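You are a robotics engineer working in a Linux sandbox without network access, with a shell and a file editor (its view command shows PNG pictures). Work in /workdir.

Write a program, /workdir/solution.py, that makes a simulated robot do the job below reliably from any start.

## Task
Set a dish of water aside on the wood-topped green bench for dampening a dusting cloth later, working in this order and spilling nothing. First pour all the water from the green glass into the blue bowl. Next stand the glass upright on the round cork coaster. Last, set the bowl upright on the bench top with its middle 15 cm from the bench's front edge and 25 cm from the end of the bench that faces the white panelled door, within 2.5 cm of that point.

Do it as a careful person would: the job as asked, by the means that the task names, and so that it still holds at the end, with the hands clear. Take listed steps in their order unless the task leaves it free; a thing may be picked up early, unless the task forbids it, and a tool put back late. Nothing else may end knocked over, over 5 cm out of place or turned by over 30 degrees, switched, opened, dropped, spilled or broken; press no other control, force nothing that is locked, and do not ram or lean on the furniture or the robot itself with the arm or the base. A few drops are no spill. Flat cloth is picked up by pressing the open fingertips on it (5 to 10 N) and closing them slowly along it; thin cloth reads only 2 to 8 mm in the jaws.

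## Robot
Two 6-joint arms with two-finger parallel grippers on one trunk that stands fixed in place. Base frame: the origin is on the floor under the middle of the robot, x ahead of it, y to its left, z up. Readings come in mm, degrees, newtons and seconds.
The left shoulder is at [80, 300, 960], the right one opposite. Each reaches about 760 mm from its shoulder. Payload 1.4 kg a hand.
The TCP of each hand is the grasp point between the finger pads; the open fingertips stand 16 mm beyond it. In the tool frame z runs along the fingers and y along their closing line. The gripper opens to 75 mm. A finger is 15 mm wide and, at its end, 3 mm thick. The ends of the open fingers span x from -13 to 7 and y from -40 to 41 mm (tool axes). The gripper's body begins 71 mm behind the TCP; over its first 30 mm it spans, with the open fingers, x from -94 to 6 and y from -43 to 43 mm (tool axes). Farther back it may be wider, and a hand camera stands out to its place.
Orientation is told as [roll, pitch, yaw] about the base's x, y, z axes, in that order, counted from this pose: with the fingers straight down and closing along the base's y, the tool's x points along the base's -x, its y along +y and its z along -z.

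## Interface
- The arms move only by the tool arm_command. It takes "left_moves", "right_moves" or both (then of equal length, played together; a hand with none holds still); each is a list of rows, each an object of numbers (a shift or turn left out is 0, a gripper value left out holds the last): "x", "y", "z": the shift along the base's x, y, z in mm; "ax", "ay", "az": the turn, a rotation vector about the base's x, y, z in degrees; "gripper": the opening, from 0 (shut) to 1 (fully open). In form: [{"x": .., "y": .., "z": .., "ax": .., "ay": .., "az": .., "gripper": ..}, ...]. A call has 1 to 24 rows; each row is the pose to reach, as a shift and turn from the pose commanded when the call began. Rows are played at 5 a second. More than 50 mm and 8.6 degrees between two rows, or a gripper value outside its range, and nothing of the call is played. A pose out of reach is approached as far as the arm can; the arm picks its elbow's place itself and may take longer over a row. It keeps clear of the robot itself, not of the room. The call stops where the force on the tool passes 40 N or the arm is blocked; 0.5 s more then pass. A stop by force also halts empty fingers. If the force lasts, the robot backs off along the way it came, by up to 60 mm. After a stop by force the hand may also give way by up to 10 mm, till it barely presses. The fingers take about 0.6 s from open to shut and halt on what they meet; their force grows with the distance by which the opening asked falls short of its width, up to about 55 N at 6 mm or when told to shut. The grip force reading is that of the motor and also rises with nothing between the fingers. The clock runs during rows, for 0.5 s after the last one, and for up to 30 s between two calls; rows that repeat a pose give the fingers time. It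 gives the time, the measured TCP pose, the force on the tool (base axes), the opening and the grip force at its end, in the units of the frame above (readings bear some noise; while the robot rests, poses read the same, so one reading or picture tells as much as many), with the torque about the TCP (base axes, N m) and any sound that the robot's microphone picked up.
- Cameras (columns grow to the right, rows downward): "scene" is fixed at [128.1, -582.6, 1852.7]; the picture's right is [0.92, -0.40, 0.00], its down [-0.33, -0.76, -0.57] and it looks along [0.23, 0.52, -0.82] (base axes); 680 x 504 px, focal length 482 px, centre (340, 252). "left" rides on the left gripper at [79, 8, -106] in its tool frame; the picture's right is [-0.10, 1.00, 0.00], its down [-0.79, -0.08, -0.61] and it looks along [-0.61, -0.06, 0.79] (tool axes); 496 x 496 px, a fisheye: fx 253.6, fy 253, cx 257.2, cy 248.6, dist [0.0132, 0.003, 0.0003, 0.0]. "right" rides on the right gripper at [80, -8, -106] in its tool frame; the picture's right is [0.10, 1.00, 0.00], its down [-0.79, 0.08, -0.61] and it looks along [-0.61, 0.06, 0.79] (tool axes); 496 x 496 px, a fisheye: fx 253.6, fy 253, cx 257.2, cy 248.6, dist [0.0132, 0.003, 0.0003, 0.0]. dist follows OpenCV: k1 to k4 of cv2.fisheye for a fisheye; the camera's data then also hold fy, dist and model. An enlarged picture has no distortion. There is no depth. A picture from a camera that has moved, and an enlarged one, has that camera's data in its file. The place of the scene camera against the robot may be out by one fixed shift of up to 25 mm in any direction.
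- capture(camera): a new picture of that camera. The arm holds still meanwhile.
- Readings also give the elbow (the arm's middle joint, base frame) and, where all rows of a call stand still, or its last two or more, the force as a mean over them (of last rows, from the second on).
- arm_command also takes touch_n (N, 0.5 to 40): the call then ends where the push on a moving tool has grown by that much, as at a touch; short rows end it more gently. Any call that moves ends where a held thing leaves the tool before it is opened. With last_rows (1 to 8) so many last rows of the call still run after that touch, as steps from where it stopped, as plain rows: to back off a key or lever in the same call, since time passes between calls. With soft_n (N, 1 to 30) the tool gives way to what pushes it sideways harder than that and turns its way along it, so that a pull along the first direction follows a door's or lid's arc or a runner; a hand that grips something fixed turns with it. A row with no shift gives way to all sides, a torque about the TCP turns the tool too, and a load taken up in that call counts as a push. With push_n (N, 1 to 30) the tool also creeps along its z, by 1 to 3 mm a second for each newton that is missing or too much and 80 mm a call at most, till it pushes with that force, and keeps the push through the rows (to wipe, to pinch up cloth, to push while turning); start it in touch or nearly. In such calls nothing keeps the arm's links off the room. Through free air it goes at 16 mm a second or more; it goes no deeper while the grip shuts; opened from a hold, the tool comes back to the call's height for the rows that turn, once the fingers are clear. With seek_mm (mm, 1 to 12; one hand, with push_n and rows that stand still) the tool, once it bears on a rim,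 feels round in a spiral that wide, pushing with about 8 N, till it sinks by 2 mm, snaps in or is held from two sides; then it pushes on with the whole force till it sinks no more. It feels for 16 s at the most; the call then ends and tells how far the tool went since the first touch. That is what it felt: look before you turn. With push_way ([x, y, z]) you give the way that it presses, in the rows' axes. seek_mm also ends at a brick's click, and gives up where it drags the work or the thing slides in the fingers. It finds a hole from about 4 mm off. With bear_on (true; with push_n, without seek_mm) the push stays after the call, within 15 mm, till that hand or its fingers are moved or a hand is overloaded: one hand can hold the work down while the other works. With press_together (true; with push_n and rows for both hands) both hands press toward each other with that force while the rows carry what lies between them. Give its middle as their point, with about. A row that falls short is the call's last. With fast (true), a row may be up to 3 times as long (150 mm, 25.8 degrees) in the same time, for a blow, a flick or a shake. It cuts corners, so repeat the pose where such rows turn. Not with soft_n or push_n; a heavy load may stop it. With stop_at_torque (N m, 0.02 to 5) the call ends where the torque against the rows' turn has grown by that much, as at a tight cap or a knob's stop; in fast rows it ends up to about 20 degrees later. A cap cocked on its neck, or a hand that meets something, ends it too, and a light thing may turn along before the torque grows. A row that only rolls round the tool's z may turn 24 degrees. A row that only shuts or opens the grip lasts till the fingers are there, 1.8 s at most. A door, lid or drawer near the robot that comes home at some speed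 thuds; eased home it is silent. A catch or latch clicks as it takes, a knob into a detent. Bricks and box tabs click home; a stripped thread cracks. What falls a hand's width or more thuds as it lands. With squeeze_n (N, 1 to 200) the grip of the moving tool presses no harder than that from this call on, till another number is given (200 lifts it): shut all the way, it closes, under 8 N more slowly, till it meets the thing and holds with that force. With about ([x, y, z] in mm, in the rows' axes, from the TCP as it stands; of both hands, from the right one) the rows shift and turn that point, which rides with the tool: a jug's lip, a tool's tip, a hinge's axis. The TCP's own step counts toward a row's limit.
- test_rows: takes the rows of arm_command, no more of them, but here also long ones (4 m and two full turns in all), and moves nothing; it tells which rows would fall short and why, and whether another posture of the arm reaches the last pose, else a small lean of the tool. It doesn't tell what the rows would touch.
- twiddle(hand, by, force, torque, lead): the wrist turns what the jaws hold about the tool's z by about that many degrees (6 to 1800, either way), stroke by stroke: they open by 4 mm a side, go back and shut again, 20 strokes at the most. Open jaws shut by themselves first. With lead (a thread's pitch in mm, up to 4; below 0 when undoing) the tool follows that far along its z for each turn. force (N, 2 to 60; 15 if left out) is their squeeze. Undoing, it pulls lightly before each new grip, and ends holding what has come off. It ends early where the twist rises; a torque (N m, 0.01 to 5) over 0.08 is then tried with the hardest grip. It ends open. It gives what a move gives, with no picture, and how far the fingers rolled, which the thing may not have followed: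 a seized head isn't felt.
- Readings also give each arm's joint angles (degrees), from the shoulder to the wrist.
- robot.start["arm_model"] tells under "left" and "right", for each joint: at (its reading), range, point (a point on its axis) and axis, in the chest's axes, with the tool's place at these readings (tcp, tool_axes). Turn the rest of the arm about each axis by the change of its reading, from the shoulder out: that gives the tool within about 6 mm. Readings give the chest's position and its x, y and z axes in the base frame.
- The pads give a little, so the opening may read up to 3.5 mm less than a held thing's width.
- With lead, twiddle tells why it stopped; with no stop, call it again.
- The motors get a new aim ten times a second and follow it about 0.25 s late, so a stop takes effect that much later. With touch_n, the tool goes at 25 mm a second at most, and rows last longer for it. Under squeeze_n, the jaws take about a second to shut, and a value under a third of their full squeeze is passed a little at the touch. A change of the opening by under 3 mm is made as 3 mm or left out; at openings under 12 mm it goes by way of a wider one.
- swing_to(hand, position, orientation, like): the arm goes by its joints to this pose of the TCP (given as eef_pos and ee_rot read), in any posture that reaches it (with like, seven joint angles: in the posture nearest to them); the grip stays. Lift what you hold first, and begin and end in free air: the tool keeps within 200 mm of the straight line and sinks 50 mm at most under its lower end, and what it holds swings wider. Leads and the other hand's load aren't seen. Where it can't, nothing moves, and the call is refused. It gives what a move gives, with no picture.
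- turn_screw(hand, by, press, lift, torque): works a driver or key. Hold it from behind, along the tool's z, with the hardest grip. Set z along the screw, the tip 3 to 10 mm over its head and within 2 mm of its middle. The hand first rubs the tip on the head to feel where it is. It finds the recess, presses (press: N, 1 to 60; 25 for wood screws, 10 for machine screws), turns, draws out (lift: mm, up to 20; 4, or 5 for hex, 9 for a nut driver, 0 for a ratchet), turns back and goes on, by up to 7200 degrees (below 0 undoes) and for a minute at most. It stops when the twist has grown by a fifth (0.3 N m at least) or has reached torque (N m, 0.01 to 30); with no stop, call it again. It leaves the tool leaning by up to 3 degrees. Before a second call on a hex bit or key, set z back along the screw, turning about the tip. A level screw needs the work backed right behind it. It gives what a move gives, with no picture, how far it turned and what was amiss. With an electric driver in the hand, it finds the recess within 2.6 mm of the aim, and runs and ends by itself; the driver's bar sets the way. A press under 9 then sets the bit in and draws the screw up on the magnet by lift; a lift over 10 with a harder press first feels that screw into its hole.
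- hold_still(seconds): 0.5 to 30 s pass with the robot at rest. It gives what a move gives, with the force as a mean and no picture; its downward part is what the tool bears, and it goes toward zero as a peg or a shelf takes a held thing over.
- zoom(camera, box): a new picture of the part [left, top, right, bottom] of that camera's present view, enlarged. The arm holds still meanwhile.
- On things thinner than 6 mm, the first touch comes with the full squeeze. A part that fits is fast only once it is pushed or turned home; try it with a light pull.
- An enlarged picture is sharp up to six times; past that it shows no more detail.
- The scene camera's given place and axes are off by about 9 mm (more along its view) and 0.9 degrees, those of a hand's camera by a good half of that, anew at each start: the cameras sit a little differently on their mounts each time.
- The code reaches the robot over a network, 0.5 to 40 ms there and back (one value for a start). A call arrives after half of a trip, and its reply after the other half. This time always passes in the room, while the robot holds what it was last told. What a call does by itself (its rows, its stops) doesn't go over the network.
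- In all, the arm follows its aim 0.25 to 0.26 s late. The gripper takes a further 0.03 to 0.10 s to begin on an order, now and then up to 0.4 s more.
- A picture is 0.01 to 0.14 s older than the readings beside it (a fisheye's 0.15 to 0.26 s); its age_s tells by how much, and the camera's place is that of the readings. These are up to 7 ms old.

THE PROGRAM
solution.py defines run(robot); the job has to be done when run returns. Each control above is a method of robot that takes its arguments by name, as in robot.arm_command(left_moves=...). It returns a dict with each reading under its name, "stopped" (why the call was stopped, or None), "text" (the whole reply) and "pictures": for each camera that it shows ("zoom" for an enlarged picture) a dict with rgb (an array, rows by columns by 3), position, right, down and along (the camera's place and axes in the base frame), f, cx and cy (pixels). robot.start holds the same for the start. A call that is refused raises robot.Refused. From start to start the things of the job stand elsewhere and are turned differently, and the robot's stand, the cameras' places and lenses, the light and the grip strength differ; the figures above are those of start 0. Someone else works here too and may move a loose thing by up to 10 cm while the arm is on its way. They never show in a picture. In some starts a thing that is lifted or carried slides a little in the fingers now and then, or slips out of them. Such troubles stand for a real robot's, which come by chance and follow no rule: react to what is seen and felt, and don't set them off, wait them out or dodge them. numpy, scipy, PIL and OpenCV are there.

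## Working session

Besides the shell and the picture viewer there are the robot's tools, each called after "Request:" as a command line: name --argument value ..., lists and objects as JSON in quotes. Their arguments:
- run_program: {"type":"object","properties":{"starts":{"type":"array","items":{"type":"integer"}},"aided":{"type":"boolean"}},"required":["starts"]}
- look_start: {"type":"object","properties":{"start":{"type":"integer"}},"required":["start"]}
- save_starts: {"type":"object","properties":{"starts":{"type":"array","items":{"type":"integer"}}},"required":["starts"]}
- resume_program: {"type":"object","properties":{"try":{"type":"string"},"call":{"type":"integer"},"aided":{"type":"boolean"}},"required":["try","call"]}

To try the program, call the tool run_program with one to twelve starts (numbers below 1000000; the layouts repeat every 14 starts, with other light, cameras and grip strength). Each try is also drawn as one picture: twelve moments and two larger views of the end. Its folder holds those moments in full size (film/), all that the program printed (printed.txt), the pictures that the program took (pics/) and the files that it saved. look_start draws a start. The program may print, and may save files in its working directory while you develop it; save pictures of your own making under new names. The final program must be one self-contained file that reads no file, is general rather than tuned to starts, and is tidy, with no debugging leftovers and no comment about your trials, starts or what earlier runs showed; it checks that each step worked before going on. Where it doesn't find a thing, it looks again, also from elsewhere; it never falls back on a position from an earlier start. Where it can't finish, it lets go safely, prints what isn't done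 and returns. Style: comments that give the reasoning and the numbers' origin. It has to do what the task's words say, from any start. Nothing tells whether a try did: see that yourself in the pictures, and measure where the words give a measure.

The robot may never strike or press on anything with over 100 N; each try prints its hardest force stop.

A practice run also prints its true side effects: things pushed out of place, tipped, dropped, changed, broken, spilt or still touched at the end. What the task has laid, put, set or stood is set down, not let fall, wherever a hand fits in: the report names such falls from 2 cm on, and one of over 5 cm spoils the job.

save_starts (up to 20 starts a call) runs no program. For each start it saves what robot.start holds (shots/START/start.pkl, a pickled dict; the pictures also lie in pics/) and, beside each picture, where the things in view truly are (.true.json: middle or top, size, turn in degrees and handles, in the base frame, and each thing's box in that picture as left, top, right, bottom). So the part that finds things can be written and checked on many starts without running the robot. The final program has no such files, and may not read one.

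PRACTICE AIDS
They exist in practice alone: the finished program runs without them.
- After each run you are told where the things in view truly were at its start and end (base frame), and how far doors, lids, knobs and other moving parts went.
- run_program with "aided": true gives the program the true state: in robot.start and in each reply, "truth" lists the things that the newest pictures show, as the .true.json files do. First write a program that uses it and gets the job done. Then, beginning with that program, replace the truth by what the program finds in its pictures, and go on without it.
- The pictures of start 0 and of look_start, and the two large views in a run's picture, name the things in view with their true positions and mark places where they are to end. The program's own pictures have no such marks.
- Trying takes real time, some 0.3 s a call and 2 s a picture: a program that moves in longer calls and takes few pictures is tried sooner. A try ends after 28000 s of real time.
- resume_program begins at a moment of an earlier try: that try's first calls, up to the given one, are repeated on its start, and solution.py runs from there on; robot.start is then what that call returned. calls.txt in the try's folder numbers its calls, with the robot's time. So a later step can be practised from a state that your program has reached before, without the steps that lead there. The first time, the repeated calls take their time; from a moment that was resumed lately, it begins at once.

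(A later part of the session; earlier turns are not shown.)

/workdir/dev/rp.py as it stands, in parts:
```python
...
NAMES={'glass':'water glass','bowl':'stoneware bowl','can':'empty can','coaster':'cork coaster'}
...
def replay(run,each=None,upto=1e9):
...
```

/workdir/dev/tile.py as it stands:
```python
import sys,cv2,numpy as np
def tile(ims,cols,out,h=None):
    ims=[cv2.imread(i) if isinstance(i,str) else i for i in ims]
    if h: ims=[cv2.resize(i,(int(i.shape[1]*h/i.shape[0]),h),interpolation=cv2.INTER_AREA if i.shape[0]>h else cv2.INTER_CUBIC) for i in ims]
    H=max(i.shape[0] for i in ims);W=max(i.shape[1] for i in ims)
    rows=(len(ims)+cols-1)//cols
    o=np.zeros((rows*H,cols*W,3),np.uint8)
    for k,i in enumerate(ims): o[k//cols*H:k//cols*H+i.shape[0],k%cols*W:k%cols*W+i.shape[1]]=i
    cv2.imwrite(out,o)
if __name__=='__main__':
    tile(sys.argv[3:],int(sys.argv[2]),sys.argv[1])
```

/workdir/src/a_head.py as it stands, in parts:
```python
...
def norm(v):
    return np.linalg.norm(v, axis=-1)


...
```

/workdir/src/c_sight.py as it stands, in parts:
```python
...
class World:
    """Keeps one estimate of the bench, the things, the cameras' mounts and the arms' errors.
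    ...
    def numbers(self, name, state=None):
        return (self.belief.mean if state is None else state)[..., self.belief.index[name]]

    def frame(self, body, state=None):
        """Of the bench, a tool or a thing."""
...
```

```bash
cd /workdir; cat src/d_plan.py
```

```text
# ---------------------------------------------------------------- where the arms can go

# What is built into the room, as boxes (low corner, high corner) in the bench frame.
BENCH_BOX = np.array([(0, 0, -900), (BENCH_DEPTH, 3000, 0)])
FIXTURES = np.array([*PRESS, [(70, 1195, 0), (560, 3000, 80)],  # the tools beyond the press
                     [(BENCH_DEPTH, -900, -900), (900, 3000, 900)]])  # the wall
TRUNK_BOX = np.array([(-200, -450, 0), (145, 450, 895)])
MAST = np.array([-30.0, 0.0, 900.0]), 45.0, 1000.0  # foot, radius, height

THINGS_HEIGHT = 140.0  # over the tallest loose thing, the glass on the coaster
CARRY_HEIGHT = 22.0  # low, so that a thing that slips comes to no harm
STANDOFF = 80.0  # the open fingertips are then 30 mm clear of the glass
SPINS = np.arange(-170.0, 180.0, 10.0)

# The pour: tilt, and the lip's distance short of the bowl's middle and its height over the bench.
# The glass keeps 13 mm off the bowl's rim, and the lip is well inside that rim from 35 degrees on,
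# before even a glass filled to 25 mm under its rim runs. At 112 degrees it drains completely.
POUR = np.array([(0, 88, 153), (18, 58, 143), (35, 36, 128), (60, 28, 108), (90, 22, 96), (112, 18, 96)], float)


class Grip:
    """How a thing sits in a hand: its foot and its axes in the tool frame."""

    def __init__(self, arm, thing, foot, rest):
        self.arm, self.thing, self.foot, self.rest = arm, thing, foot, rest
        self.dip = math.degrees(math.asin(-rest[2, 2]))

    def joints(self, feet, spin, back=0.0, tilt=np.eye(3)):
        """With the thing at feet, turned by spin and then tilted, and the tool drawn back by a shift in its frame."""
        tool = tilt @ about(2, spin) @ self.rest.T
        return self.arm.joints_for(feet + apply(tool, back - self.foot), tool)

    def pouring(self, bowl, azimuth, spin, extra, tilts):
        """Joints at these tilts of a pour toward an azimuth, extra mm higher than the lowest."""
        short, height = (np.interp(tilts, POUR[:, 0], POUR[:, k])[..., None] for k in (1, 2))
        lips = bowl - short * heading(azimuth) + (height + np.expand_dims(extra * ramp(tilts, 0, 60), -1)) * UP
        tilt = about(2, azimuth) @ about(1, tilts) @ about(2, -azimuth)
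        feet = lips - apply(tilt, self.thing.radius * heading(azimuth) + self.thing.height * UP)
        return self.joints(feet, spin, tilt=tilt)

    def skin(self):
        """Points all over the thing, tool frame."""
        heights = np.linspace(*self.thing.rings[[0, -1], 1], 6)
        radii = np.interp(heights, self.thing.rings[:, 1], self.thing.rings[:, 0])
        return placed(self.foot, self.rest, np.concatenate([r * circle(12) + h * UP for r, h in zip(radii, heights)]))


def side_grips(arm, glass):
    """The flatter the hand, the farther it reaches, but the higher it must hold to keep its camera off the bench."""
    for dip, height in ((5, 104), (10, 95), (15, 86), (22, 80), (30, 80), (40, 84)):
        rest = tool_axes(0, dip).T
        yield Grip(arm, glass, rest @ (-height * UP), rest)


def rim_grips(arm, bowl):
    """One finger inside and one outside, flat on the wall (which leans 16 degrees), 14 mm under the rim."""
    for dip in (80, 65, 50, 38):
        for side in (1, -1):
            rest = (about(0, -16 * side) @ tool_axes(0, dip)).T
            yield Grip(arm, bowl, rest @ -np.array([0, 59.0 * side, 49.0]), rest)


def merit_of(room, paths):
    """Room counts, the more the scarcer it is, and a wrist that is swung or rolled far counts against."""
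    swing, roll = np.nan_to_num(np.abs(paths[..., 4:]).max(1)).T
    return 12 * np.log(np.maximum(room, 1)) - (swing / 30) ** 2 - (roll / 70) ** 2


class Planner:
    """Chooses grips, pours and ways by the room that they leave."""

    def __init__(self, world):
        self.world = world
        self.random = np.random.default_rng(0)
        self.blind = True  # till the bench has been searched, anything may stand anywhere on it

    def gaps(self, arm, q, held=None, ignore=()):
        """For each joint set, the gap in mm to each obstacle, and last to the joints' limits.

        What is flat or belongs to the robot is well known, and counts as that much farther off.
        """
        q = np.reshape(q, (-1, 6))
        limits = 4 * np.minimum(joint_room(q), 78 - np.abs(np.nan_to_num(q[:, 4])))  # beyond, hand meets wrist
        able = limits > 0
        posture = arm.posture(q[able])
        middles, radii = posture.balls(JAW_MM)
        hand, upper_arm = middles[:, :HAND_BALLS], middles[:, -4:]
        own = norm(hand[:, :, None] - upper_arm[:, None]) - radii[-4:] - radii[:HAND_BALLS, None]
        gaps = [own.min(-1) + 15, to_box(hand - arm.shift, TRUNK_BOX) - radii[:HAND_BALLS] + 15,
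                to_box(self.world.in_bench(middles), BENCH_BOX) - radii + 20]
        if self.blind:
            gaps.append(to_box(self.world.in_bench(middles), BENCH_BOX + THINGS_HEIGHT * UP) - radii)
        if held:
            skin = placed(posture.tcp, posture.axes, held.skin())
            middles, radii = np.concatenate([middles, skin], 1), np.r_[radii, np.zeros(skin.shape[1])]
            gaps.append(to_box(self.world.in_bench(skin), BENCH_BOX) + 25)
            if self.world.coaster not in ignore:  # what slips over its edge would land askew
                apart = norm((posture.tcp + posture.axes @ held.foot - self.world.foot(self.world.coaster))[:, None, :2])
                gaps.append(apart - self.world.coaster.radius - held.thing.rings[0, 0] + 20)
        in_bench = self.world.in_bench(middles)
        gaps += [to_box(in_bench, box) - radii for box in FIXTURES] + [to_post(middles - arm.shift, *MAST) - radii]
        for thing in self.world.things:
            if thing.known and not thing.holder and thing not in ignore:
                gaps.append(to_post(middles, self.world.foot(thing), thing.radius, thing.height) - radii + 25 * thing.flat)
        for other in self.world.arms.values():
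            if other is not arm:
                theirs, sizes = other.posture().balls(JAW_MM)
                gaps.append((cdist(middles.reshape(-1, 3), theirs) - sizes).min(1).reshape(middles.shape[:2]) - radii - 10)
        table = np.full((len(q), len(gaps) + 1), -99.0)
        table[able] = np.column_stack([gap.min(1) for gap in gaps] + [limits[able]])
        return table

    def room(self, arm, q, held=None, ignore=()):
        """The least gap; over 50 mm, more is no better."""
        return np.minimum(self.gaps(arm, q, held, ignore).min(1), 50).reshape(np.shape(q)[:-1])

    def views(self, arm, target):
        """Joint sets, best first, that show the hand's camera a point from nearby, with the hand
        above all things, the arm out of the scene camera's lines of sight to them, and room left
        round the bowl for the other hand."""
        yaw, dip, distance = self.random.uniform((-80, 25, 280), (80, 70, 800), (1500, 3)).T
        axes = tool_axes(yaw, dip)
        q = arm.joints_for(target - distance[:, None] * axes[..., 2] - axes @ self.world.mounts[arm.name][0], axes)
        good = (self.room(arm, q) > 35) & ~self.low(arm, q)
        q, distance = q[good], distance[good]
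        middles, radii = arm.posture(q).balls(JAW_MM)
        merit = -distance / 20 - (q[:, 4] / 20) ** 2
        merit -= 40 * ramp((norm(middles - self.world.foot(self.world.bowl) - 150 * UP) - radii).min(1), 300, 200)
        eye = np.array(self.world.link.robot.start["pictures"]["scene"]["position"])
        for thing in self.world.things:
            if thing.known:
                aside = norm(np.cross(middles - eye, unit(self.world.foot(thing) - eye))) - radii
                merit -= 12 * ramp(aside.min(1), 70, 10)
        return q[np.argsort(-merit)]

    @staticmethod
    def low(arm, q):
        """Whether the hand is down among the things, where one that is moved could get in its way."""
        middles, radii = arm.posture(q).balls(JAW_MM)
        return (middles[..., 2] - radii)[..., :HAND_BALLS].min(-1) < BENCH_HEIGHT + THINGS_HEIGHT + 15

    def free_spot(self, thing, near):
        """The nearest place where the thing can stand: well on the bench, and clear of the others
        or, for the glass, wholly on the coaster."""
        world = self.world
        offsets = np.pad(grid(*[np.arange(-200, 201, 5)] * 2), ((0, 0), (0, 1)))
        spots = world.ground(near + offsets[np.argsort(norm(offsets))])
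        base = thing.rings[0, 0]
        free = world.in_bench(spots)[:, :2].min(1) > base + 10
        for other in world.things:
            if other.known and other is not thing:
                apart = norm((spots - world.foot(other))[:, :2]) - other.radius
                if other.flat:
                    free &= (apart > base + 3) | (apart < -base) & (thing is world.glass)
                else:
                    free &= apart > thing.radius + 5
        return spots[np.argmax(free)]

    def stands(self, grip, foot):
        """Ways to take or leave the thing at foot, best first: (merit, spin, way out in the tool frame)."""
        spins, steep = grid(SPINS, [angle for angle in (0, 30, 55) if grip.dip + angle < 90]).T
        ways = -about(1, steep)[..., 2]
        q = grip.joints(foot, spins[:, None], np.linspace(0, STANDOFF, 4)[:, None] * ways[:, None])
        lifted = grip.joints(foot + CARRY_HEIGHT * UP, spins)
        room = np.minimum(self.room(grip.arm, q, ignore=[grip.thing]).min(1),
                          self.room(grip.arm, lifted, grip, [grip.thing, self.world.coaster]) + 10)
        merit = merit_of(room, q) - 0.05 * steep - 0.01 * np.abs(q[:, 0] - grip.arm.q).max(1)
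        return [(merit[k], spins[k], ways[k]) for k in np.argsort(-merit) if room[k] > 4]

    def pours(self, grip):
        """Ways to pour, best first: (merit, azimuth, spin, extra height). The hand stays beside the stream."""
        spins, across, extra = grid(SPINS[::2], (-90, -75, -60, -45, 45, 60, 75, 90), (0, 10, 20)).T
        azimuths, bowl = spins - across, self.world.foot(self.world.bowl)
        q = grip.pouring(bowl, azimuths[:, None], spins[:, None], extra[:, None], np.linspace(0, POUR[-1, 0], 8))
        able = joint_room(q).min(1) > 3
        q, azimuths, spins, extra = q[able], azimuths[able], spins[able], extra[able]
        # The glass's own way past the bowl is set by POUR.
        room = np.minimum(self.room(grip.arm, q, ignore=[grip.thing]),
                          self.room(grip.arm, q, grip, [grip.thing, self.world.bowl])).min(1)
        far = norm(bowl - 120 * heading(azimuths) - self.world.foot(grip.thing))
        merit = merit_of(room, q) - 0.3 * extra - 0.015 * far
        return [(merit[k], azimuths[k], spins[k], extra[k]) for k in np.argsort(-merit) if room[k] > 10]

    def route(self, arm, start, goal, stops, joints_of, held=None):
        """Shortest clear way from start to goal by way of any of the stops, as joint paths, one a leg.

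        Legs are checked only once the shortest way uses them. Near its ends a way may have as
        little room as these have. None if there is no way.
        """
        states = np.vstack([start, goal, stops])
        q = joints_of(states)
        gaps, posture = self.gaps(arm, q, held), arm.posture(np.nan_to_num(q))
        marks = np.hstack([posture.tcp, posture.wrist / 2, posture.axes[..., 0] * 80])
        if gaps[1, -1] <= 0:
            return None

        def leg(a, b, margin):
            path = joints_of(np.linspace(states[a], states[b], int(norm(marks[a] - marks[b]) / 12) + 3))
            tcp = arm.posture(path).tcp
            need = np.minimum(*[gaps[end] - 3 + 0.15 * norm(tcp - posture.tcp[end])[:, None] for end in (0, 1)])
            return path if np.all(self.gaps(arm, path, held) >= np.minimum(need, margin)) else None

        for margin in (35, 20, 10):
            usable = (gaps.min(1) >= margin) | (np.arange(len(states)) < 2)
            cost = np.where(usable & usable[:, None], cdist(marks, marks) + 50, np.inf)  # a stop costs 50 mm
            legs = {}
            for _ in range(300):
                distances, before = dijkstra(cost, indices=0, return_predecessors=True)
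                if not np.isfinite(distances[1]):
                    break
                way = [1]
                while way[0]:
                    way.insert(0, before[way[0]])
                for a, b in zip(way, way[1:]):
                    if (a, b) not in legs:
                        legs[a, b] = leg(a, b, margin)
                    if legs[a, b] is None:
                        cost[a, b] = cost[b, a] = np.inf
                        break
                else:
                    return [legs[pair] for pair in zip(way, way[1:])]
        return None

    def free_route(self, arm, goal):
        """For the empty hand, by its joints."""
        ends = arm.posture(np.array([arm.q, goal]))
        stops = [arm.joints_for(ends.tcp + up * UP - back * ends.axes[..., 2], ends.axes)
                 for up, back in grid((0, 50, 110, 180), (0, 60))[1:]]
        reach, azimuth, height, swing, dip = self.random.uniform((250, -70, 1030, -50, 0), (600, 70, 1330, 50, 80), (120, 5)).T
        tcp = np.array([60, 300 * arm.side, 0]) + reach[:, None] * heading(azimuth) + height[:, None] * UP
        stops.append(arm.joints_for(tcp, tool_axes(azimuth + swing, dip)))
        return self.route(arm, arm.q, goal, np.nan_to_num(np.vstack(stops)), lambda q: q)

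    def carry_route(self, grip, foot, spin):
        """For a thing held upright; the stops are (x, y, z, spin). Over things only where there is no way round."""
        here, axes = self.world.frame(grip.thing)
        ends = np.array([np.r_[here, azimuth_of(axes[:, 0])], np.r_[foot, spin]])
        for heights in ([CARRY_HEIGHT], [CARRY_HEIGHT, 100, 170]):
            stops = ends[0] + self.random.uniform(0, 1, (150, 1)) * (ends[1] - ends[0])
            stops += self.random.normal(0, (70, 70, 0, 30), (150, 4))
            stops = np.vstack([np.repeat(ends, 8, 0), stops])
            stops[:, 2] = BENCH_HEIGHT + self.random.choice(heights, len(stops))
            over_bench = self.world.in_bench(stops[:, :3])[:, :2].min(1) > grip.thing.radius
            legs = self.route(grip.arm, *ends, stops[over_bench], lambda s: grip.joints(s[:, :3], s[:, 3]), grip)
            if legs:
                return legs
        return None
```

```bash
cd /workdir; cat src/e_job.py; cat dev/devlog.py
```

```text
# ---------------------------------------------------------------- the job

BOWL_GOAL = (150.0, 250.0)  # bench frame: from the front edge and from the end by the door
HOP = 75.0  # between two looks while a hand is down among the things
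GLASS_WEIGHT, BOWL_WEIGHT, WATER_WEIGHT = 2.6, 3.0, 0.7  # first guesses; the arm's sag corrects them


class Job:
    def __init__(self, robot):
        self.link = Link(robot)
        self.left, self.right = Arm(self.link, "left"), Arm(self.link, "right")
        self.world = World(self.link, [self.left, self.right])
        self.planner = Planner(self.world)
        self.grip = None  # how the thing in hand sat there when the present plan was made
        self.way_out = -UP  # tool frame
        self.pour_path = None  # joint sets from upright to full tilt, while the glass is tilted
        self.poured = False

    # Looking

    def watch(self, *cameras):
        """Look, and have the plan made anew if it no longer fits what is seen."""
        world = self.world
        before = {thing: world.foot(thing) for thing in world.things if thing.known}
        world.look(*cameras)
        log('look', cameras, describe(self))
        if self.grip:
            self.check_hold()
        for thing in world.things:
            if thing.lost:
                raise Changed(f"the {thing.name} is gone from its place")
            if thing.seen and not thing.holder and (thing not in before or norm(world.foot(thing) - before[thing]) > 9):
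                raise Changed(f"the {thing.name} has moved")

    def look_at(self, arm, target):
        for q in self.planner.views(arm, target)[:4]:
            legs = self.planner.free_route(arm, q)
            if legs:
                for leg in legs:
                    self.go(arm, leg)
                self.world.look("scene", arm.name)
                log('look_at', arm.name, describe(self))
                return True
        return False

    def find(self, thing):
        """Look from ever new places till the thing is seen: near where it was, then all over the bench."""
        world = self.world
        arms = [arm for arm in (self.left, self.right) if not (self.grip and self.grip.arm is arm)]
        for k, (x, y) in enumerate(np.tile(grid((150, 350), (750, 350, 1000)), (2, 1))):
            if thing.seen:
                return True
            thing.known = thing.known and k < 3
            target = world.foot(thing) if thing.known else world.on_bench(x, y)
            self.look_at(min(arms, key=lambda arm: norm(arm.posture().shoulder - target) + 300 * self.planner.random.random()), target)
        return thing.seen

    def need(self, *things):
        for thing in things:
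            if (thing.lost or not thing.known) and not self.find(thing):
                raise GiveUp(f"the {thing.name} is nowhere to be seen")

    def survey(self):
        """Find the bench and the things. Views from several postures also tell the arms' errors."""
        world = self.world
        world.look("scene")
        for arm, along in ((self.left, 900), (self.right, 100), (self.left, 500), (self.right, 500)):
            if not world.front_known:  # the arms hide its edge
                self.look_at(arm, world.on_bench(200, along))
        for arm, along in ((self.right, 350), (self.left, 800), (self.right, 100), (self.left, 450)):
            self.look_at(arm, world.on_bench(200, along))
        if not world.end_known:
            raise GiveUp("the edges of the bench are nowhere to be seen")
        self.need(world.glass, world.bowl, world.coaster)
        if not world.can.known:
            self.find(world.can)
        self.planner.blind = False
        return True

    # Moving

    def go(self, arm, path, within=8.0):
        """Move, slowly with a load or among the things, and check that the arm got there."""
        path = np.reshape(path, (-1, 6))
        if self.grip and self.grip.arm is arm:
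            arm.move(path, 13, 4)
        elif self.planner.low(arm, path).any():
            arm.move(path, 16, 5)
        else:
            arm.move(path)
        first = arm.miss(path[-1])
        if first > 35:
            raise Interrupted("the arm fell short")
        arm.settle(path[-1], within)
        log('go', arm.name, 'miss %.1f -> %.1f' % (first, arm.miss(path[-1])), 'w %.2f' % arm.weight, 'width', arm.width)

    def follow(self, arm, legs):
        """Go along a route; among the things in hops, with a look before each."""
        for path in legs:
            steps = np.r_[0, norm(np.diff(arm.posture(path).tcp, axis=0))] * self.planner.low(arm, path)
            count = math.ceil(steps.sum() / HOP)
            hops = np.ceil(np.cumsum(steps) / max(steps.sum(), 1) * count - 1e-6)
            for hop in np.split(path, np.flatnonzero(np.diff(hops[1:])) + 2):
                self.go(arm, hop)
                self.watch("scene", arm.name)

    # Holding

    def present_grip(self, thing):
        return Grip(thing.holder, thing, *self.world.own_pose(thing))

    def holding(self):
        return self.grip and self.grip.thing.fits(self.grip.arm.width)

    def check_hold(self):
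        arm, thing = self.grip.arm, self.grip.thing
        grip = self.present_grip(thing)
        if not self.holding():
            raise Interrupted(f"the {thing.name} has slipped out")
        if -grip.foot @ grip.rest[:, 2] > thing.height - 7 or abs(grip.dip - self.grip.dip) > 15:
            raise Interrupted(f"the {thing.name} has slid too far in the fingers")
        if norm(grip.foot - self.grip.foot) > 9:
            raise Changed(f"the {thing.name} has slid in the fingers")

    def take(self, thing, arm, grips, later_merit):
        """Unless it is held already, lift the thing with the grip that also suits what is to follow."""
        if thing.holder:
            self.grip = self.present_grip(thing)
            return self.grip
        self.need(thing)
        options = []
        for grip in grips(arm, thing):
            later = later_merit(grip)
            if later > -np.inf:
                options += [(merit + later, grip, spin, way) for merit, spin, way in self.planner.stands(grip, self.world.foot(thing))[:3]]
        for merit, grip, spin, way in sorted(options, key=lambda option: -option[0])[:8]:
            legs = self.planner.free_route(arm, grip.joints(self.world.foot(thing), spin, STANDOFF * way))
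            if legs:
                break
        else:
            raise GiveUp(f"the hand cannot get at the {thing.name}")
        log('take', thing.name, 'dip %.0f spin %.0f merit %.0f' % (grip.dip, spin, merit), way, len(legs))
        self.way_out = way
        self.follow(arm, legs)
        # The glass has 5 mm to spare on each side, so the aim is put right twice on the way in.
        for far, near in ((STANDOFF, 35), (35, 0)):
            path = grip.joints(self.world.foot(thing), spin, np.linspace(far, near, 5)[:, None] * way)
            if not joint_room(path).min() > 0:
                raise Changed("the grip is out of reach after all")
            self.go(arm, path[0], within=2)
            self.go(arm, path[1:], within=2)
            self.watch(arm.name)
        arm.grip(0)
        log('shut', arm.width)
        if not thing.fits(arm.width):
            raise Interrupted(f"the fingers have missed the {thing.name}")
        foot = self.world.foot(thing)
        self.world.attach(thing, arm, spin)
        self.grip = self.present_grip(thing)
        self.lift(foot, spin)
        return self.take(thing, arm, grips, later_merit)

    def lift(self, foot, spin):
        grip, arm = self.grip, self.grip.arm
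        is_glass = grip.thing is self.world.glass
        weight = (GLASS_WEIGHT if is_glass else BOWL_WEIGHT) + WATER_WEIGHT * (is_glass != self.poured)
        arm.weight_at = grip.foot + 0.4 * grip.thing.height * grip.rest[:, 2]
        path = grip.joints(foot + np.linspace(0, CARRY_HEIGHT, 9)[1:, None] * UP, spin)
        arm.play(path, weight)
        first = arm.miss(path[-1])
        arm.settle(path[-1], 4)
        log('lift miss %.1f -> %.1f w %.2f' % (first, arm.miss(path[-1]), arm.weight), arm.width)
        self.watch(arm.name, "scene")

    def put_down(self, foot, spin):
        """Stand the held thing at foot, let go of it and draw the hand back."""
        grip, arm = self.grip, self.grip.arm
        height = min((self.world.foot(grip.thing) - foot)[2], 6)
        if height == 6:
            self.go(arm, grip.joints(foot + height * UP, spin), within=3)
        # The joints give by over 10 mm a newton. So with the load no longer made up for, the thing
        # surely rests on the surface, and an aim 5 mm too low presses by a mere half newton.
        arm.play(grip.joints(foot + np.linspace(height - 1, -5, 8)[:, None] * UP, spin), weight=0)
        log('down', self.world.foot(grip.thing) - foot, arm.width)
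        self.let_go(arm)

    def let_go(self, arm):
        arm.weight, arm.trim = 0.0, np.zeros(6)
        arm.play([arm.q])  # slack, so that the hand doesn't spring away
        if self.grip:
            self.world.detach(self.grip.thing)
            self.grip = None
        arm.grip(JAW_MM)
        if arm.width < JAW_MM - 3:
            raise GiveUp("the fingers don't open")
        posture = arm.posture()
        path = arm.joints_for(posture.tcp + np.linspace(0, STANDOFF, 6)[1:, None] * (posture.axes @ self.way_out), posture.axes)
        self.go(arm, path[joint_room(path) > 0])

    def stand(self, goal):
        """Carry the held thing to the place that goal(grip) names, and leave it there."""
        grip, arm = self.grip, self.grip.arm
        for _, spin, way, aside in self.places(grip, goal())[:6]:
            legs = self.planner.carry_route(grip, goal() + aside + CARRY_HEIGHT * UP, spin)
            if legs:
                break
        else:
            raise Interrupted(f"held like this, the {grip.thing.name} cannot be brought to its place")
        log('stand', grip.thing.name, 'spin', spin, way, aside, len(legs))
        self.follow(arm, legs)
        self.grip, self.way_out = self.present_grip(grip.thing), way
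        self.go(arm, self.grip.joints(goal() + aside + CARRY_HEIGHT * UP, spin), within=3)
        self.put_down(goal() + aside, spin)

    def places(self, grip, goal):
        """As Planner.stands, but at the end of the arm's reach up to 18 mm short of goal."""
        options = []
        for short in (0, 6, 12, 18):
            aside = -short * heading(azimuth_of(goal - grip.arm.posture().shoulder))
            options += [(merit - short, spin, way, aside) for merit, spin, way in self.planner.stands(grip, goal + aside)[:2]]
        return sorted(options, key=lambda option: -option[0])

    def recover(self):
        """After a mishap: put down what is held at the nearest free spot, and get the hands clear."""
        world = self.world
        if self.holding():
            self.untilt()
            world.look("scene", self.grip.arm.name)
            self.grip = self.present_grip(self.grip.thing)
            foot, axes = world.frame(self.grip.thing)
            spot, spin = self.planner.free_spot(self.grip.thing, foot), azimuth_of(axes[:, 0])
            if not joint_room(self.grip.joints(spot, spin)) > 0:
                raise GiveUp(f"the {self.grip.thing.name} cannot be put down")
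            if norm((spot - foot)[:2]) > 1:
                self.go(self.grip.arm, self.grip.joints(np.r_[spot[:2], max(foot[2], spot[2] + 6)], spin))
            self.put_down(spot, spin)
        self.pour_path = None
        for arm in (self.left, self.right):
            if arm.width < JAW_MM - 3 or self.grip and self.grip.arm is arm:
                self.let_go(arm)
        world.look("scene", "left", "right")
        log('recovered', describe(self))

    # The steps

    def pour(self):
        world, planner, arm = self.world, self.planner, self.left
        if self.poured:
            return True
        self.need(world.bowl, world.coaster)
        grip = self.take(world.glass, arm, side_grips, lambda grip: best(planner.pours(grip)) + best(self.places(grip, self.on_coaster())))
        for _, azimuth, spin, extra in planner.pours(grip)[:6]:
            start = arm.posture(grip.pouring(world.foot(world.bowl), azimuth, spin, extra, 0.0))
            legs = planner.carry_route(grip, start.tcp + start.axes @ grip.foot, spin)
            if legs:
                break
        else:
            raise Interrupted("held like this, the glass cannot be poured from")
        log('pour', azimuth, spin, extra, len(legs))
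        self.follow(arm, legs)

        def tilted(tilts):
            return self.present_grip(world.glass).pouring(world.foot(world.bowl), azimuth, spin, extra, tilts)

        full, tilt = POUR[-1, 0], 0.0
        empty = min(arm.weight, GLASS_WEIGHT)
        self.pour_path = tilted(np.linspace(0, full, 20))
        try:
            # 3 degrees a row give a calm stream. The last look comes before any water can run.
            arm.play(tilted(np.arange(0, 31, 3.0)))
            arm.settle(tilted(30.0), 4)
            self.watch("scene", "left")
            arm.play(tilted(np.arange(30, 73, 3.0)))
            log('72', arm.miss(tilted(72.0)), describe(self))
            arm.play(tilted(np.linspace(74.5, full, 16)), weight=empty)
            log('112', arm.miss(tilted(full)), describe(self))
            arm.settle(tilted(full), 6)
            self.link.call("hold_still", seconds=3)
            world.look("scene", "left")
            foot, axes = world.frame(world.glass)
            lip = foot + world.glass.height * axes[:, 2] - world.glass.radius * unit(UP - axes[2, 2] * axes[:, 2])
            log('poured', angle_between(axes[:, 2], UP), lip - world.foot(world.bowl), 'w', arm.weight, describe(self))
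            self.poured = angle_between(axes[:, 2], UP) > 100
        except Changed:
            self.untilt()
            raise
        self.untilt()
        log('upright w', arm.weight)
        self.watch("scene", "left")
        return self.poured

    def untilt(self):
        """Turn the glass back upright along the way that it came."""
        if self.pour_path is not None:
            reached = np.argmin(norm(self.pour_path - self.left.q))
            self.left.move(self.pour_path[reached::-1], 20, 6, within=4)
            self.pour_path = None

    def on_coaster(self):
        return self.world.ground(self.world.foot(self.world.coaster))

    def bowl_goal(self):
        return self.world.on_bench(*BOWL_GOAL)

    def bring(self, thing, arm, grips, goal, tolerance):
        """True once the thing has been seen to stand at goal(); else one try at getting it there."""
        if not thing.holder and self.find(thing) and norm((self.world.foot(thing) - goal())[:2]) < tolerance:
            return True
        self.take(thing, arm, grips, lambda grip: best(self.places(grip, goal())))
        self.stand(goal)
        self.world.look(arm.name)
        self.look_at(arm, goal())
        log('placed', thing.name, self.world.foot(thing) - goal())
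        return False

    def stand_glass(self):
        self.need(self.world.coaster)
        return self.bring(self.world.glass, self.left, side_grips, self.on_coaster, 20)

    def set_bowl(self):
        """The glass is checked before and after, since it has to stay on the coaster."""
        bowl = self.world.bowl
        return (bowl.holder or self.stand_glass()) and self.bring(bowl, self.right, rim_grips, self.bowl_goal, 12)

    def persist(self, step):
        """Repeat a step till it reports success. Each repeat starts from what is seen then."""
        mishaps, in_order = 0, True
        for _ in range(30):
            try:
                if not in_order:
                    self.recover()
                    in_order = True
                if step():
                    return
            except Changed as change:
                log('CHANGED', change)
            except Interrupted as mishap:
                log('INTERRUPTED', mishap)
                mishaps, in_order = mishaps + 1, False
                if mishaps > 8:
                    raise GiveUp(str(mishap))
        raise GiveUp("it did not come right in many tries")


def best(options):
    return options[0][0] if options else -np.inf


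def run(robot):
    job = Job(robot)
    steps = [("pouring the water into the bowl", job.pour),
             ("standing the glass on the coaster", job.stand_glass),
             ("setting the bowl at its place", job.set_bowl)]
    try:
        job.persist(job.survey)
        while steps:
            job.persist(steps[0][1])
            steps.pop(0)
        print("Done: the water is in the bowl, the glass on the coaster and the bowl at its place.")
    except (GiveUp, Interrupted, robot.Refused) as reason:
        print(f"Not done: {', '.join(name for name, _ in steps)}; {reason}.")
        try:
            job.recover()
        except (GiveUp, Interrupted, robot.Refused) as reason:
            print(f"The hands could not be cleared; {reason}.")

import pickle, time
np.set_printoptions(precision=1,suppress=True,linewidth=220)
NAMES={'glass':'water glass','bowl':'stoneware bowl','can':'empty can','coaster':'cork coaster'}
TRUTH={}; CALLS=[]
def log(*a):
    print(len(CALLS)-1,*a,file=open('log.txt','a'))
    if a[0] in ('CHANGED','INTERRUPTED','STOP','placed'): print(len(CALLS)-1,*a)
def describe(job):
    w=job.world; out=''
    for t in w.things:
        if not t.known: out+=f' {t.name[:3]}?'; continue
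        f,ax=w.frame(t); out+=f' {t.name[:3]}{"+" if t.seen else "!" if t.missed else "-"}'
        T=TRUTH.get(NAMES[t.name])
        if T and 'centre' in T: out+=str(f+ax[:,2]*{'glass':65,'bowl':31,'can':61,'coaster':3}[t.name]-T['centre']).replace('  ',' ').replace('[ ','[')
        else: out+=str(f.round())
        if t.holder:
            g=job.present_grip(t); out+=' H(h %.1f dip %.1f z %.1f tilt %.1f)'%(-g.foot@g.rest[:,2],g.dip,f[2]-900,angle_between(ax[:,2],UP))
    return out
class Logged:
    def __init__(s,robot):
        s._r=robot; s.start=robot.start; s.Refused=robot.Refused; s.note('start',{},robot.start)
    def note(s,name,kw,r):
        CALLS.append((name,kw,r))
        for t in r.get('truth') or []: TRUTH[t['name']]=t
        if r.get('stopped'): log('STOP',r['stopped'])
        for l in r.get('text','').split('\n'):
            if any(k in l for k in ('sound','reach','short','thud')): log('TEXT',l[:200])
    def __getattr__(s,name):
        def f(**kw):
            r=getattr(s._r,name)(**kw); s.note(name,kw,r); return r
        return f
_run=run
def run(robot):
    L=Logged(robot); t=time.process_time()
    try: _run(L)
    finally:
        pickle.dump(CALLS,open('log.pkl','wb')); print('cpu %.0f'%(time.process_time()-t),'pictures',sum(c[0]=='capture' for c in CALLS))
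```

```bash
cd /workdir/dev; for f in rp.py v.py chk.py hb.py hs.py mv.py first.py off.py tr.py ti.py; do echo "## $f"; cat $f; done; ls ../runs
```

```text
## rp.py
"""perception-only replay: rp.py RUN call call ... -> tmp/a.png"""
import pickle,sys,time,os
for f in ('a_head','b_arm','c_sight','d_plan'): exec(open(f'/workdir/src/{f}.py').read())
from tile import tile
np.set_printoptions(precision=1,suppress=True,linewidth=200)
NAMES={'glass':'water glass','bowl':'stoneware bowl','can':'empty can','coaster':'cork coaster'}
class Fake:
    def __init__(s,log): s.start=log[0][2]; s.queue=[]
    def capture(s,camera): return s.queue.pop(0)
def drawing(world,view,pic,k=2):
    im=cv2.resize(pic['rgb'][...,::-1].copy(),None,fx=k,fy=k)
    d=cv2.resize(world.depths(view,None),None,fx=k,fy=k,interpolation=cv2.INTER_NEAREST)
    im[cv2.Canny((d<5e3).astype(np.uint8)*255,50,100)>0]=(255,0,255)
    for body,rays,normals,off,pts in world.edges.values():
        for u,n,r in zip(view.pixels(rays),view.pixels(rays+normals*np.nan_to_num(off)[:,None]/view.focus[0]) if len(rays) else [],off):
            f=lambda u:tuple(((u+.5)*k-.5).round().astype(int))
            cv2.circle(im,f(u),2,(0,255,0) if abs(r)<1 else (0,0,255),-1); cv2.line(im,f(u),f(n),(0,255,255),1)
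    return im
def replay(run,each=None,upto=1e9):
    log=pickle.load(open(f'/workdir/runs/{run}/log.pkl','rb')); robot=Fake(log); link=Link(robot); arms=[Arm(link,'left'),Arm(link,'right')]; world=World(link,arms)
    T={}; study=world.study; state={}
    def spy(view):
        study(view); k=state['k']; state['k']+=1
        for t in log[k][2].get('truth') or []: T[t['name']]=t
        if each: each(k,world,T,view,log[k][2]['pictures'][view.camera])
    world.study=spy; k=1
    while k<min(len(log),upto+1):
        n,kw,r=log[k]
        if n=='capture':
            j=k
            while j<len(log) and log[j][0]=='capture' and log[j][1]['camera'] not in [log[i][1]['camera'] for i in range(k,j)]: j+=1
            robot.queue=[log[i][2] for i in range(k,j)]; state['k']=k; world.look(*[log[i][1]['camera'] for i in range(k,j)]); k=j; continue
        if 'left_eef_pos' in r:
            link.readings=r
            for a in arms:
                g=[m.get('gripper') for m in kw.get(a.name+'_moves',[])]; t=world.glass if a.side>0 else world.bowl
                if g and g[0]==0: world.attach(t,a,0.)
                if g and g[0]==1 and t.holder: world.detach(t)
        k+=1
    return world,T
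def line(k,w,T,view):
    out=f'{k} {view.camera[:3]}'
    for t in w.things:
        if not t.known: out+=f' {t.name[:3]}?'; continue
        f,ax=w.frame(t); out+=f' {t.name[:3]}{"+" if t.seen else "!" if t.missed else "-"}'
        U=T.get(NAMES[t.name])
        out+=str(f+ax[:,2]*{'glass':65,'bowl':31,'can':61,'coaster':3}[t.name]-U['centre'] if U else f.round()).replace('  ',' ').replace('[ ','[')
        if t.holder:
            g=Grip(t.holder,t,*w.own_pose(t)); out+=' H(h %.1f dip %.1f z %.1f tilt %.1f w %.1f)'%(-g.foot@g.rest[:,2],g.dip,f[2]-900,angle_between(ax[:,2],UP),t.holder.width)
    return out
if __name__=='__main__':
    ks=[int(a) for a in sys.argv[2:]]; ims=[]
    def each(k,w,T,view,pic):
        if k in ks: ims.append(drawing(w,view,pic))
        if not ks or min(ks)-4<=k: print(line(k,w,T,view))
    replay(sys.argv[1],each,max(ks) if ks else 1e9)
    if ims: tile(ims,2,'/workdir/tmp/a.png',h=800)
## v.py
"""v.py RUN:call,call RUN:call -> tmp/a.png with fit and colour map; optional name of map by env MAP"""
from rp import *
from multiprocessing import Pool
def one(arg):
    run,ks=arg.split(':'); ks=[int(k) for k in ks.split(',')]; ims=[]
    def each(k,w,T,view,pic):
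        if k in ks:
            ims.append(drawing(w,view,pic)); print(run,line(k,w,T,view))
            if os.environ.get('MAP'): ims.append(cv2.cvtColor(cv2.resize((np.nan_to_num(view.maps[os.environ['MAP']])*255).clip(0,255).astype(np.uint8),None,fx=2,fy=2),cv2.COLOR_GRAY2BGR))
    replay(run,each,max(ks)); return ims
if __name__=='__main__':
    tile(sum(Pool(2).map(one,sys.argv[1:]),[]),2,'/workdir/tmp/a.png',h=700)
## chk.py
"""replay logs; report looks with errors or misses, and search score statistics"""
from rp import *
orig=World.search; rec=[]
def search(self,view,thing,prior):
    self.debug=None; r=orig(self,view,thing,prior)
    if self.debug is not None: rec.append((thing,self.debug))
    return r
World.search=search
for run in sys.argv[1:]:
    worst=[0]; low={}; sup={}; bias={}
    def each(k,w,T,view,pic):
        E={}
        for t in w.things:
            U=T.get(NAMES[t.name])
            if t.known and U:
                f,ax=w.frame(t); E[t]=f+ax[:,2]*{'glass':65,'bowl':31,'can':61,'coaster':3}[t.name]-U['centre']
        m=np.median(list(E.values()),0) if E else 0
        bad=[t for t in E if norm(E[t]-m)>6 and t.seen]+[t for t in w.things if t.missed and not t.seen]
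        if bad: print(run,line(k,w,T,view))
        for t,(feet,score,share) in rec:
            if t.holder or t not in E: continue
            d=norm((feet-w.foot(t)+E[t]-m)[:,:2]); near=d<20
            if share[np.argmin(d)]>.7: low.setdefault(t.name,[]).append((score[near].max(),k))
            low.setdefault(t.name+' false',[]).append((-(score[d>45].max(initial=0)-.5-.45*max(score[near].max(initial=0),(1-share[np.argmin(d)])/2)),k))
        for t in w.things:
            if t in w.stats[0]: bias.setdefault(t.name+view.camera[:1].replace('r','l'),[]).append(w.numbers(t.name+' outline')[0])
        for t,v in w.stats[0].items():
            if isinstance(t,Thing): sup.setdefault(t.name+('H' if t.holder else ''),[]).append(v)
        if w.stats[1] and k>2: print(run,k,view.camera,'moved',[(t.name,'%.2f'%w.stats[0][t]) for t in w.stats[1]])
        rec.clear()
    replay(run,each)
    if os.environ.get('V'):
        print(run,{n:['%.2f@%d'%v for v in sorted(v)[:2]] for n,v in low.items()})
        print(run,'support',{n:np.percentile(v,[0,10,50]).round(2).tolist() for n,v in sup.items()})
        print(run,'bias',{n:np.percentile(v,[0,50,100]).round(1).tolist() for n,v in bias.items()})
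    print(run,'done')
## hb.py
from rp import *
from multiprocessing import Pool
def one(run):
    out=[]
    def each(k,w,T,view,pic):
        for t in w.things:
            if t.holder and t.holder.name==view.camera:
                g=Grip(t.holder,t,*w.own_pose(t)); out.append('%s %d %s sup %.2f %s h %.1f dip %.1f'%(run,k,t.name,w.stats[0].get(t,-1),'MOVED' if t in w.stats[1] else '',-g.foot@g.rest[:,2],g.dip))
    replay(run,each); return out
if __name__=='__main__':
    for o in Pool(2).map(one,sys.argv[1:]): print('\n'.join(o))
## hs.py
"""held-thing slip test: hs.py RUN k [k..]"""
from rp import *
rng=np.random.default_rng(0)
look=World.look; ims=[]
def trial(w,*cams):
    robot=w.link.robot; queue=list(robot.queue); study=w.study
    saved=w.belief.copy(),dict(w.last_q),[t.known for t in w.things]
    k=Z['k']+1
    def restore():
        w.belief=saved[0].copy(); w.last_q=dict(saved[1]); robot.queue=list(queue)
    def st(view):
        World.study(w,view)
        if view.camera!='scene': Z['im']=drawing(w,view,[q for q in queue if view.camera in q['pictures']][0]['pictures'][view.camera]); Z['st']=w.stats
    w.study=st
    for t in w.things:
        if t.holder and (k in KS or not KS):
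            look(w,*cams); ref=Z['ref']=w.own_pose(t)[0].copy(); rax=w.own_pose(t)[1][:,2]; line_=''
            if KS: print(k,'ref',Z['st'][0].get(t)); ims.append(Z['im'])
            for a,d in ((10,0),(-10,0),(0,10),(18,-8),(-18,5)):
                restore(); i=w.belief.index[t.name]; foot,rest=w.own_pose(t)
                S=about(1,a); tilt=(S@rest)[:,2]@t.rest
                w.belief.mean[i]=np.r_[S@(foot+d*rest[:,2]),-math.degrees(math.atan2(tilt[1],tilt[2])),math.degrees(math.asin(tilt[0]))]
                look(w,*cams); e=norm(w.own_pose(t)[0]-ref); line_+=' %4.1f/%4.1f'%(e,angle_between(rax,w.own_pose(t)[1][:,2]))
                if KS: print(a,d,'err %.1f'%e,Z['st'][0].get(t),t in Z['st'][1]); ims.append(Z['im'])
            print(run,k,t.name,line_)
    restore(); w.study=study; look(w,*cams)
World.look=trial
run=sys.argv[1]; KS=[int(a) for a in sys.argv[2:]]; Z={'k':0}
def each(k,*a): Z['k']=k
replay(run,each,max(KS)+5 if KS else 230)
if ims: tile(ims[:6],3,'/workdir/tmp/a.png',h=660)
## mv.py
"""perturb the belief before each look and see whether the look finds the thing again"""
from rp import *
rng=np.random.default_rng(int(os.environ.get('SEED',0)))
look=World.look; out={}
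def trial(w,*cams):
    robot=w.link.robot; queue=list(robot.queue); study=w.study
    saved=w.belief.copy(),dict(w.last_q),[t.known for t in w.things]
    k=Z['k']+1
    def restore():
        w.belief=saved[0].copy(); w.last_q=dict(saved[1]); robot.queue=list(queue)
        for t,kn in zip(w.things,saved[2]): t.known=kn
    w.study=lambda view: World.study(w,view)
    if k>14:
        look(w,*cams); ref={t:(w.own_pose(t)[0].copy(),w.own_pose(t)[1][:,2].copy()) for t in w.things}
        for t in w.things:
            restore(); i=w.belief.index[t.name]
            if t.holder:
                foot,rest=w.own_pose(t); a=rng.choice([-1,1])*rng.uniform(5,20); d=rng.uniform(-12,12)
                S=about(1,a); tilt=(S@rest)[:,2]@t.rest
                w.belief.mean[i]=np.r_[S@(foot+d*rest[:,2]),-math.degrees(math.atan2(tilt[1],tilt[2])),math.degrees(math.asin(tilt[0]))]
            else:
                if t.flat and norm(w.foot(t)-w.foot(w.glass))<30 and not w.glass.holder: continue
                for _ in range(30):
                    d=heading(rng.uniform(0,360))*rng.uniform(20,100); p=w.foot(t)+d
                    if w.in_bench(p)[0]>30 and all(norm((p-w.foot(o))[:2])>t.radius+o.radius for o in w.things if o is not t): break
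                else: continue
                w.belief.mean[i[:3]]+=d
            before=w.own_pose(t)[0].copy()
            look(w,*cams); e=norm(w.own_pose(t)[0]-ref[t][0]); others=max(norm(w.own_pose(o)[0]-ref[o][0]) for o in w.things if o is not t)
            c='.' if e<(4 if t.holder else 8) else 'm' if t.missed and not t.seen else '-' if norm(w.own_pose(t)[0]-before)<9 else 'X'
            if t.holder and c!='.': c='h'
            if c in 'Xh' or others>7: print(run,k,cams,t.name,c,'err %.0f was %.0f others %.0f'%(e,norm(before-ref[t][0]),others),t.seen)
            out.setdefault(t.name,{})[k]=c if not t.holder or c!='.' else ','
        restore()
    w.study=study; look(w,*cams)
World.look=trial
for run in sys.argv[1:]:
    out={}; Z={'k':0}
    def each(k,*a): Z['k']=k
    replay(run,each,int(os.environ.get('UPTO',165)))
    ks=sorted({k for v in out.values() for k in v}); print(run,ks)
    for n,v in out.items(): print('%8s'%n,''.join(v.get(k,' ') for k in ks))
## first.py
"""first look on all saved starts"""
from rp import *
import glob,json
from multiprocessing import Pool
def one(k):
    st=pickle.load(open(f'/workdir/shots/{k}/start.pkl','rb')); T={}
    for f in glob.glob(f'/workdir/shots/{k}/pics/*.true.json'):
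        j=json.load(open(f))
        for t in (j if isinstance(j,list) else j.get('things',j)): T[t['name']]=t
    class R:
        start=st
        def capture(s,camera): return st
    link=Link(R()); arms=[Arm(link,'left'),Arm(link,'right')]; w=World(link,arms)
    w.look(*CAMS)
    from mock import LAY
    top=LAY[k%14][4]; b=w.numbers('bench')-[top[0]-287,top[1]-860,0]
    class V: camera='sce'
    return line(k,w,T,V)+' front %s end %s %s'%(w.front_known,w.end_known,b)
CAMS=sys.argv[1:]
if __name__=='__main__':
    for l in Pool(2).map(one,sorted(int(d) for d in os.listdir('/workdir/shots'))): print(l)
## off.py
from rp import *
from multiprocessing import Pool
def one(run):
    out=[]
    def each(k,w,T,view,pic):
        if view.camera!='scene' and k>10:
            a=w.arms[view.camera]; n=w.numbers(a.name); P=Posture(a.side,a.q+n[:6],n[6:]); Q=Posture(a.side,a.q)
            out.append((k,a.name,any(t.holder is a for t in w.things),turn_of(Q.axes.T@P.axes),P.tcp-Q.tcp))
    replay(run,each); s=''
    for name in ('left','right'):
        o=[x for x in out if x[1]==name]
        for i in range(1,len(o)):
            if o[i][2]!=o[i-1][2]: s+='%s %s %d %s rot %s then %s\n'%(run,name,o[i][0],'load' if o[i][2] else 'free',o[i][3]-o[i-1][3],o[min(i+1,len(o)-1)][3]-o[i-1][3])
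    return s
if __name__=='__main__': print(''.join(Pool(2).map(one,sys.argv[1:])))
## tr.py
import pickle,sys
for f in ('a_head','b_arm'): exec(open(f'/workdir/src/{f}.py').read())
np.set_printoptions(precision=1,suppress=True,linewidth=200)
L=pickle.load(open(f'../runs/{sys.argv[1]}/log.pkl','rb')); key=sys.argv[2]; h='left' if key=='glass' else 'right'; last=None
for k,(n,kw,r) in enumerate(L):
    if 'left_eef_pos' in r: R=r
    if R[h+'_gripper_width']>72: continue
    for t in r.get('truth') or []:
        if key in t['name']:
            A=Rotation.from_euler('xyz',R[h+'_ee_rot'],degrees=True).as_matrix()@FINGERS_DOWN
            s=(R['time_s'],)
            if s!=last: print(k,R['time_s'],'in tool',(np.array(t['centre'])-R[h+'_eef_pos'])@A,'tilt',t.get('tilt'),'z',t.get('foot_top_z'),'dip %.1f'%np.degrees(np.arcsin(-A[2,2])),'w',R[h+'_gripper_width'],R[h+'_gripper_force'])
            last=s
## ti.py
import pickle,cv2,numpy as np
from tile import tile
ims=[]
for run,k in (('020_start10',128),('020_start13',112),('008_start0',113)):
    L=pickle.load(open(f'../runs/{run}/log.pkl','rb')); im=L[k][2]['pictures']['right']['rgb'][40:300]
    lg=np.log(cv2.GaussianBlur(im.astype(np.float32),(0,0),.7)+4)
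    for t in ((-.5,0,.5),(-.8,0,.3),(-1,0,0)):
        v=lg@np.array(t,np.float32); g=np.hypot(cv2.Sobel(v,-1,1,0),cv2.Sobel(v,-1,0,1))/8*4
        ims.append(cv2.cvtColor((np.clip(g/.4,0,1)*255).astype(np.uint8),cv2.COLOR_GRAY2BGR))
cv2.imwrite('../tmp/a.png',np.vstack([np.hstack(ims[i:i+3]) for i in (0,3,6)]))
002_start4
003_start0
004_start0
005_start0
006_start1
006_start10
006_start12
006_start13
006_start2
006_start3
006_start4
006_start5
006_start6
006_start7
006_start8
006_start9
007_start0
008_start0
009_start1
009_start3
009_start4
009_start8
010_start1
011_start1
012_start1
013_start1
014_start1
015_start1
016_start1
017_start1
018_start1
019_start4
020_start1
020_start10
020_start11
020_start12
020_start13
020_start2
020_start5
020_start6
020_start7
020_start9
```

```bash
cd /workdir/dev; export OMP_NUM_THREADS=1; cat > bt.py <<'EOF'
"""bt.py tintR,G,B,bias RUN... : bowl error vs truth for held and standing looks"""
from rp import *
from multiprocessing import Pool
T0=[float(a) for a in sys.argv[1].split(',')]
init=World.__init__
def new(self,*a):
    init(self,*a); self.bowl.tint=(tuple(T0[:3]),T0[3])
World.__init__=new
def one(run):
    out=[];E={'H':[],'S':[]};B={'sH':[],'hH':[],'sS':[],'hS':[]};S={'sH':[],'hH':[],'sS':[],'hS':[]}
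    def each(k,w,T,view,pic):
        t=w.bowl; U=T.get(NAMES['bowl'])
        if not(t.known and U) or k<12: return
        f,ax=w.frame(t); e=f+ax[:,2]*31-U['centre']; key='H' if t.holder else 'S'
        E[key].append(norm(e))
        if t in w.stats[0]:
            kk=('s' if view.camera=='scene' else 'h')+key
            B[kk].append(w.numbers('bowl outline')[0]); S[kk].append(w.stats[0][t])
        if t in w.stats[1]: out.append('%d moved %s'%(k,e))
    replay(run,each)
    return run+' err '+' '.join('%s med %.1f max %.1f'%(k,np.median(v),max(v)) for k,v in E.items() if v)+' bias '+' '.join('%s %.2f'%(k,np.median(v)) for k,v in B.items() if v)+' sup '+' '.join('%s %.2f'%(k,np.median(v)) for k,v in S.items() if v)+' | '+'; '.join(out)
if __name__=='__main__': print('\n'.join(Pool(2).map(one,sys.argv[2:])))
EOF
R="020_start10 020_start13 020_start9 020_start2 008_start0 009_start3"
time python3 bt.py -0.5,0,0.5,0.45 $R; python3 bt.py -0.8,0,0.3,0.45 $R; python3 bt.py -1,0,0,0.45 $R
```

```text
020_start10 err H med 8.0 max 19.2 S med 5.8 max 10.2 bias sH -0.02 hH 0.07 sS 0.07 hS 0.15 sup sH 0.74 hH 0.75 sS 1.00 hS 0.84 | 157 moved [-6.4  8.9  2.8]
020_start13 err H med 13.0 max 15.6 S med 12.5 max 16.4 bias sH -0.24 hH 0.01 sS 0.28 hS -0.09 sup sH 0.48 hH 0.73 sS 1.00 hS 0.91 | 
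020_start9 err H med 2.7 max 5.1 S med 2.8 max 4.4 bias sH -0.10 hH -0.02 sS 0.12 hS 0.17 sup sH 0.71 hH 0.69 sS 0.98 hS 0.73 | 117 moved [3.7 2.9 1.8]
020_start2 err H med 4.8 max 5.1 S med 3.9 max 5.0 bias sH 0.00 hH -0.03 sS 0.11 hS 0.14 sup sH 0.00 hH 0.76 sS 1.00 hS 0.65 | 
008_start0 err H med 7.4 max 7.9 S med 8.5 max 9.0 bias sH 0.17 hH -0.15 sS 0.10 hS 0.18 sup sH 0.48 hH 0.79 sS 1.00 hS 0.84 | 
009_start3 err H med 12.1 max 12.6 S med 11.0 max 34.1 bias sH -0.06 hH 0.01 sS 0.02 hS -0.08 sup sH 0.69 hH 0.76 sS 1.00 hS 0.94 | 167 moved [-32. -12.  -0.]
020_start10 err H med 7.4 max 18.4 S med 5.7 max 9.5 bias sH -0.22 hH 0.01 sS 0.04 hS 0.14 sup sH 0.71 hH 0.83 sS 0.92 hS 0.86 | 158 moved [-7.7  2.9 -1.1]
020_start13 err H med 13.1 max 15.3 S med 12.6 max 16.4 bias sH -0.37 hH 0.05 sS 0.14 hS -0.09 sup sH 0.44 hH 0.79 sS 0.90 hS 0.89 | 
020_start9 err H med 3.3 max 4.8 S med 2.9 max 4.9 bias sH -0.16 hH 0.11 sS 0.08 hS 0.12 sup sH 0.67 hH 0.81 sS 0.89 hS 0.71 | 
020_start2 err H med 4.4 max 4.6 S med 3.9 max 4.8 bias sH 0.00 hH 0.02 sS 0.13 hS 0.13 sup sH 0.00 hH 0.73 sS 0.94 hS 0.65 | 
008_start0 err H med 7.8 max 8.3 S med 8.7 max 9.2 bias sH 0.22 hH -0.05 sS 0.01 hS 0.18 sup sH 0.48 hH 0.75 sS 0.96 hS 0.86 | 
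009_start3 err H med 12.2 max 12.9 S med 11.0 max 33.2 bias sH -0.06 hH -0.03 sS 0.02 hS -0.08 sup sH 0.69 hH 0.81 sS 0.96 hS 0.92 | 167 moved [-30.9 -12.   -0. ]
020_start10 err H med 7.8 max 18.3 S med 5.6 max 10.2 bias sH -0.29 hH -0.00 sS 0.01 hS 0.13 sup sH 0.68 hH 0.82 sS 0.79 hS 0.80 | 158 moved [-10.    2.3  -1.6]
020_start13 err H med 12.8 max 14.9 S med 12.2 max 16.1 bias sH -0.51 hH 0.04 sS 0.15 hS -0.11 sup sH 0.44 hH 0.83 sS 0.75 hS 0.84 | 
020_start9 err H med 3.1 max 4.1 S med 2.9 max 3.6 bias sH -0.37 hH 0.05 sS 0.07 hS 0.10 sup sH 0.58 hH 0.79 sS 0.77 hS 0.69 | 
020_start2 err H med 3.9 max 4.5 S med 4.0 max 5.3 bias sH 0.00 hH 0.02 sS 0.11 hS 0.22 sup sH 0.00 hH 0.73 sS 0.79 hS 0.65 | 
008_start0 err H med 8.1 max 8.9 S med 8.7 max 9.3 bias sH 0.24 hH -0.02 sS -0.01 hS 0.13 sup sH 0.48 hH 0.73 sS 0.91 hS 0.82 | 
009_start3 err H med 12.4 max 12.7 S med 11.2 max 12.6 bias sH -0.06 hH -0.05 sS 0.04 hS -0.04 sup sH 0.67 hH 0.81 sS 0.83 hS 0.85 | 
real	2m23.653s
user	4m12.940s
sys	0m5.471s
```

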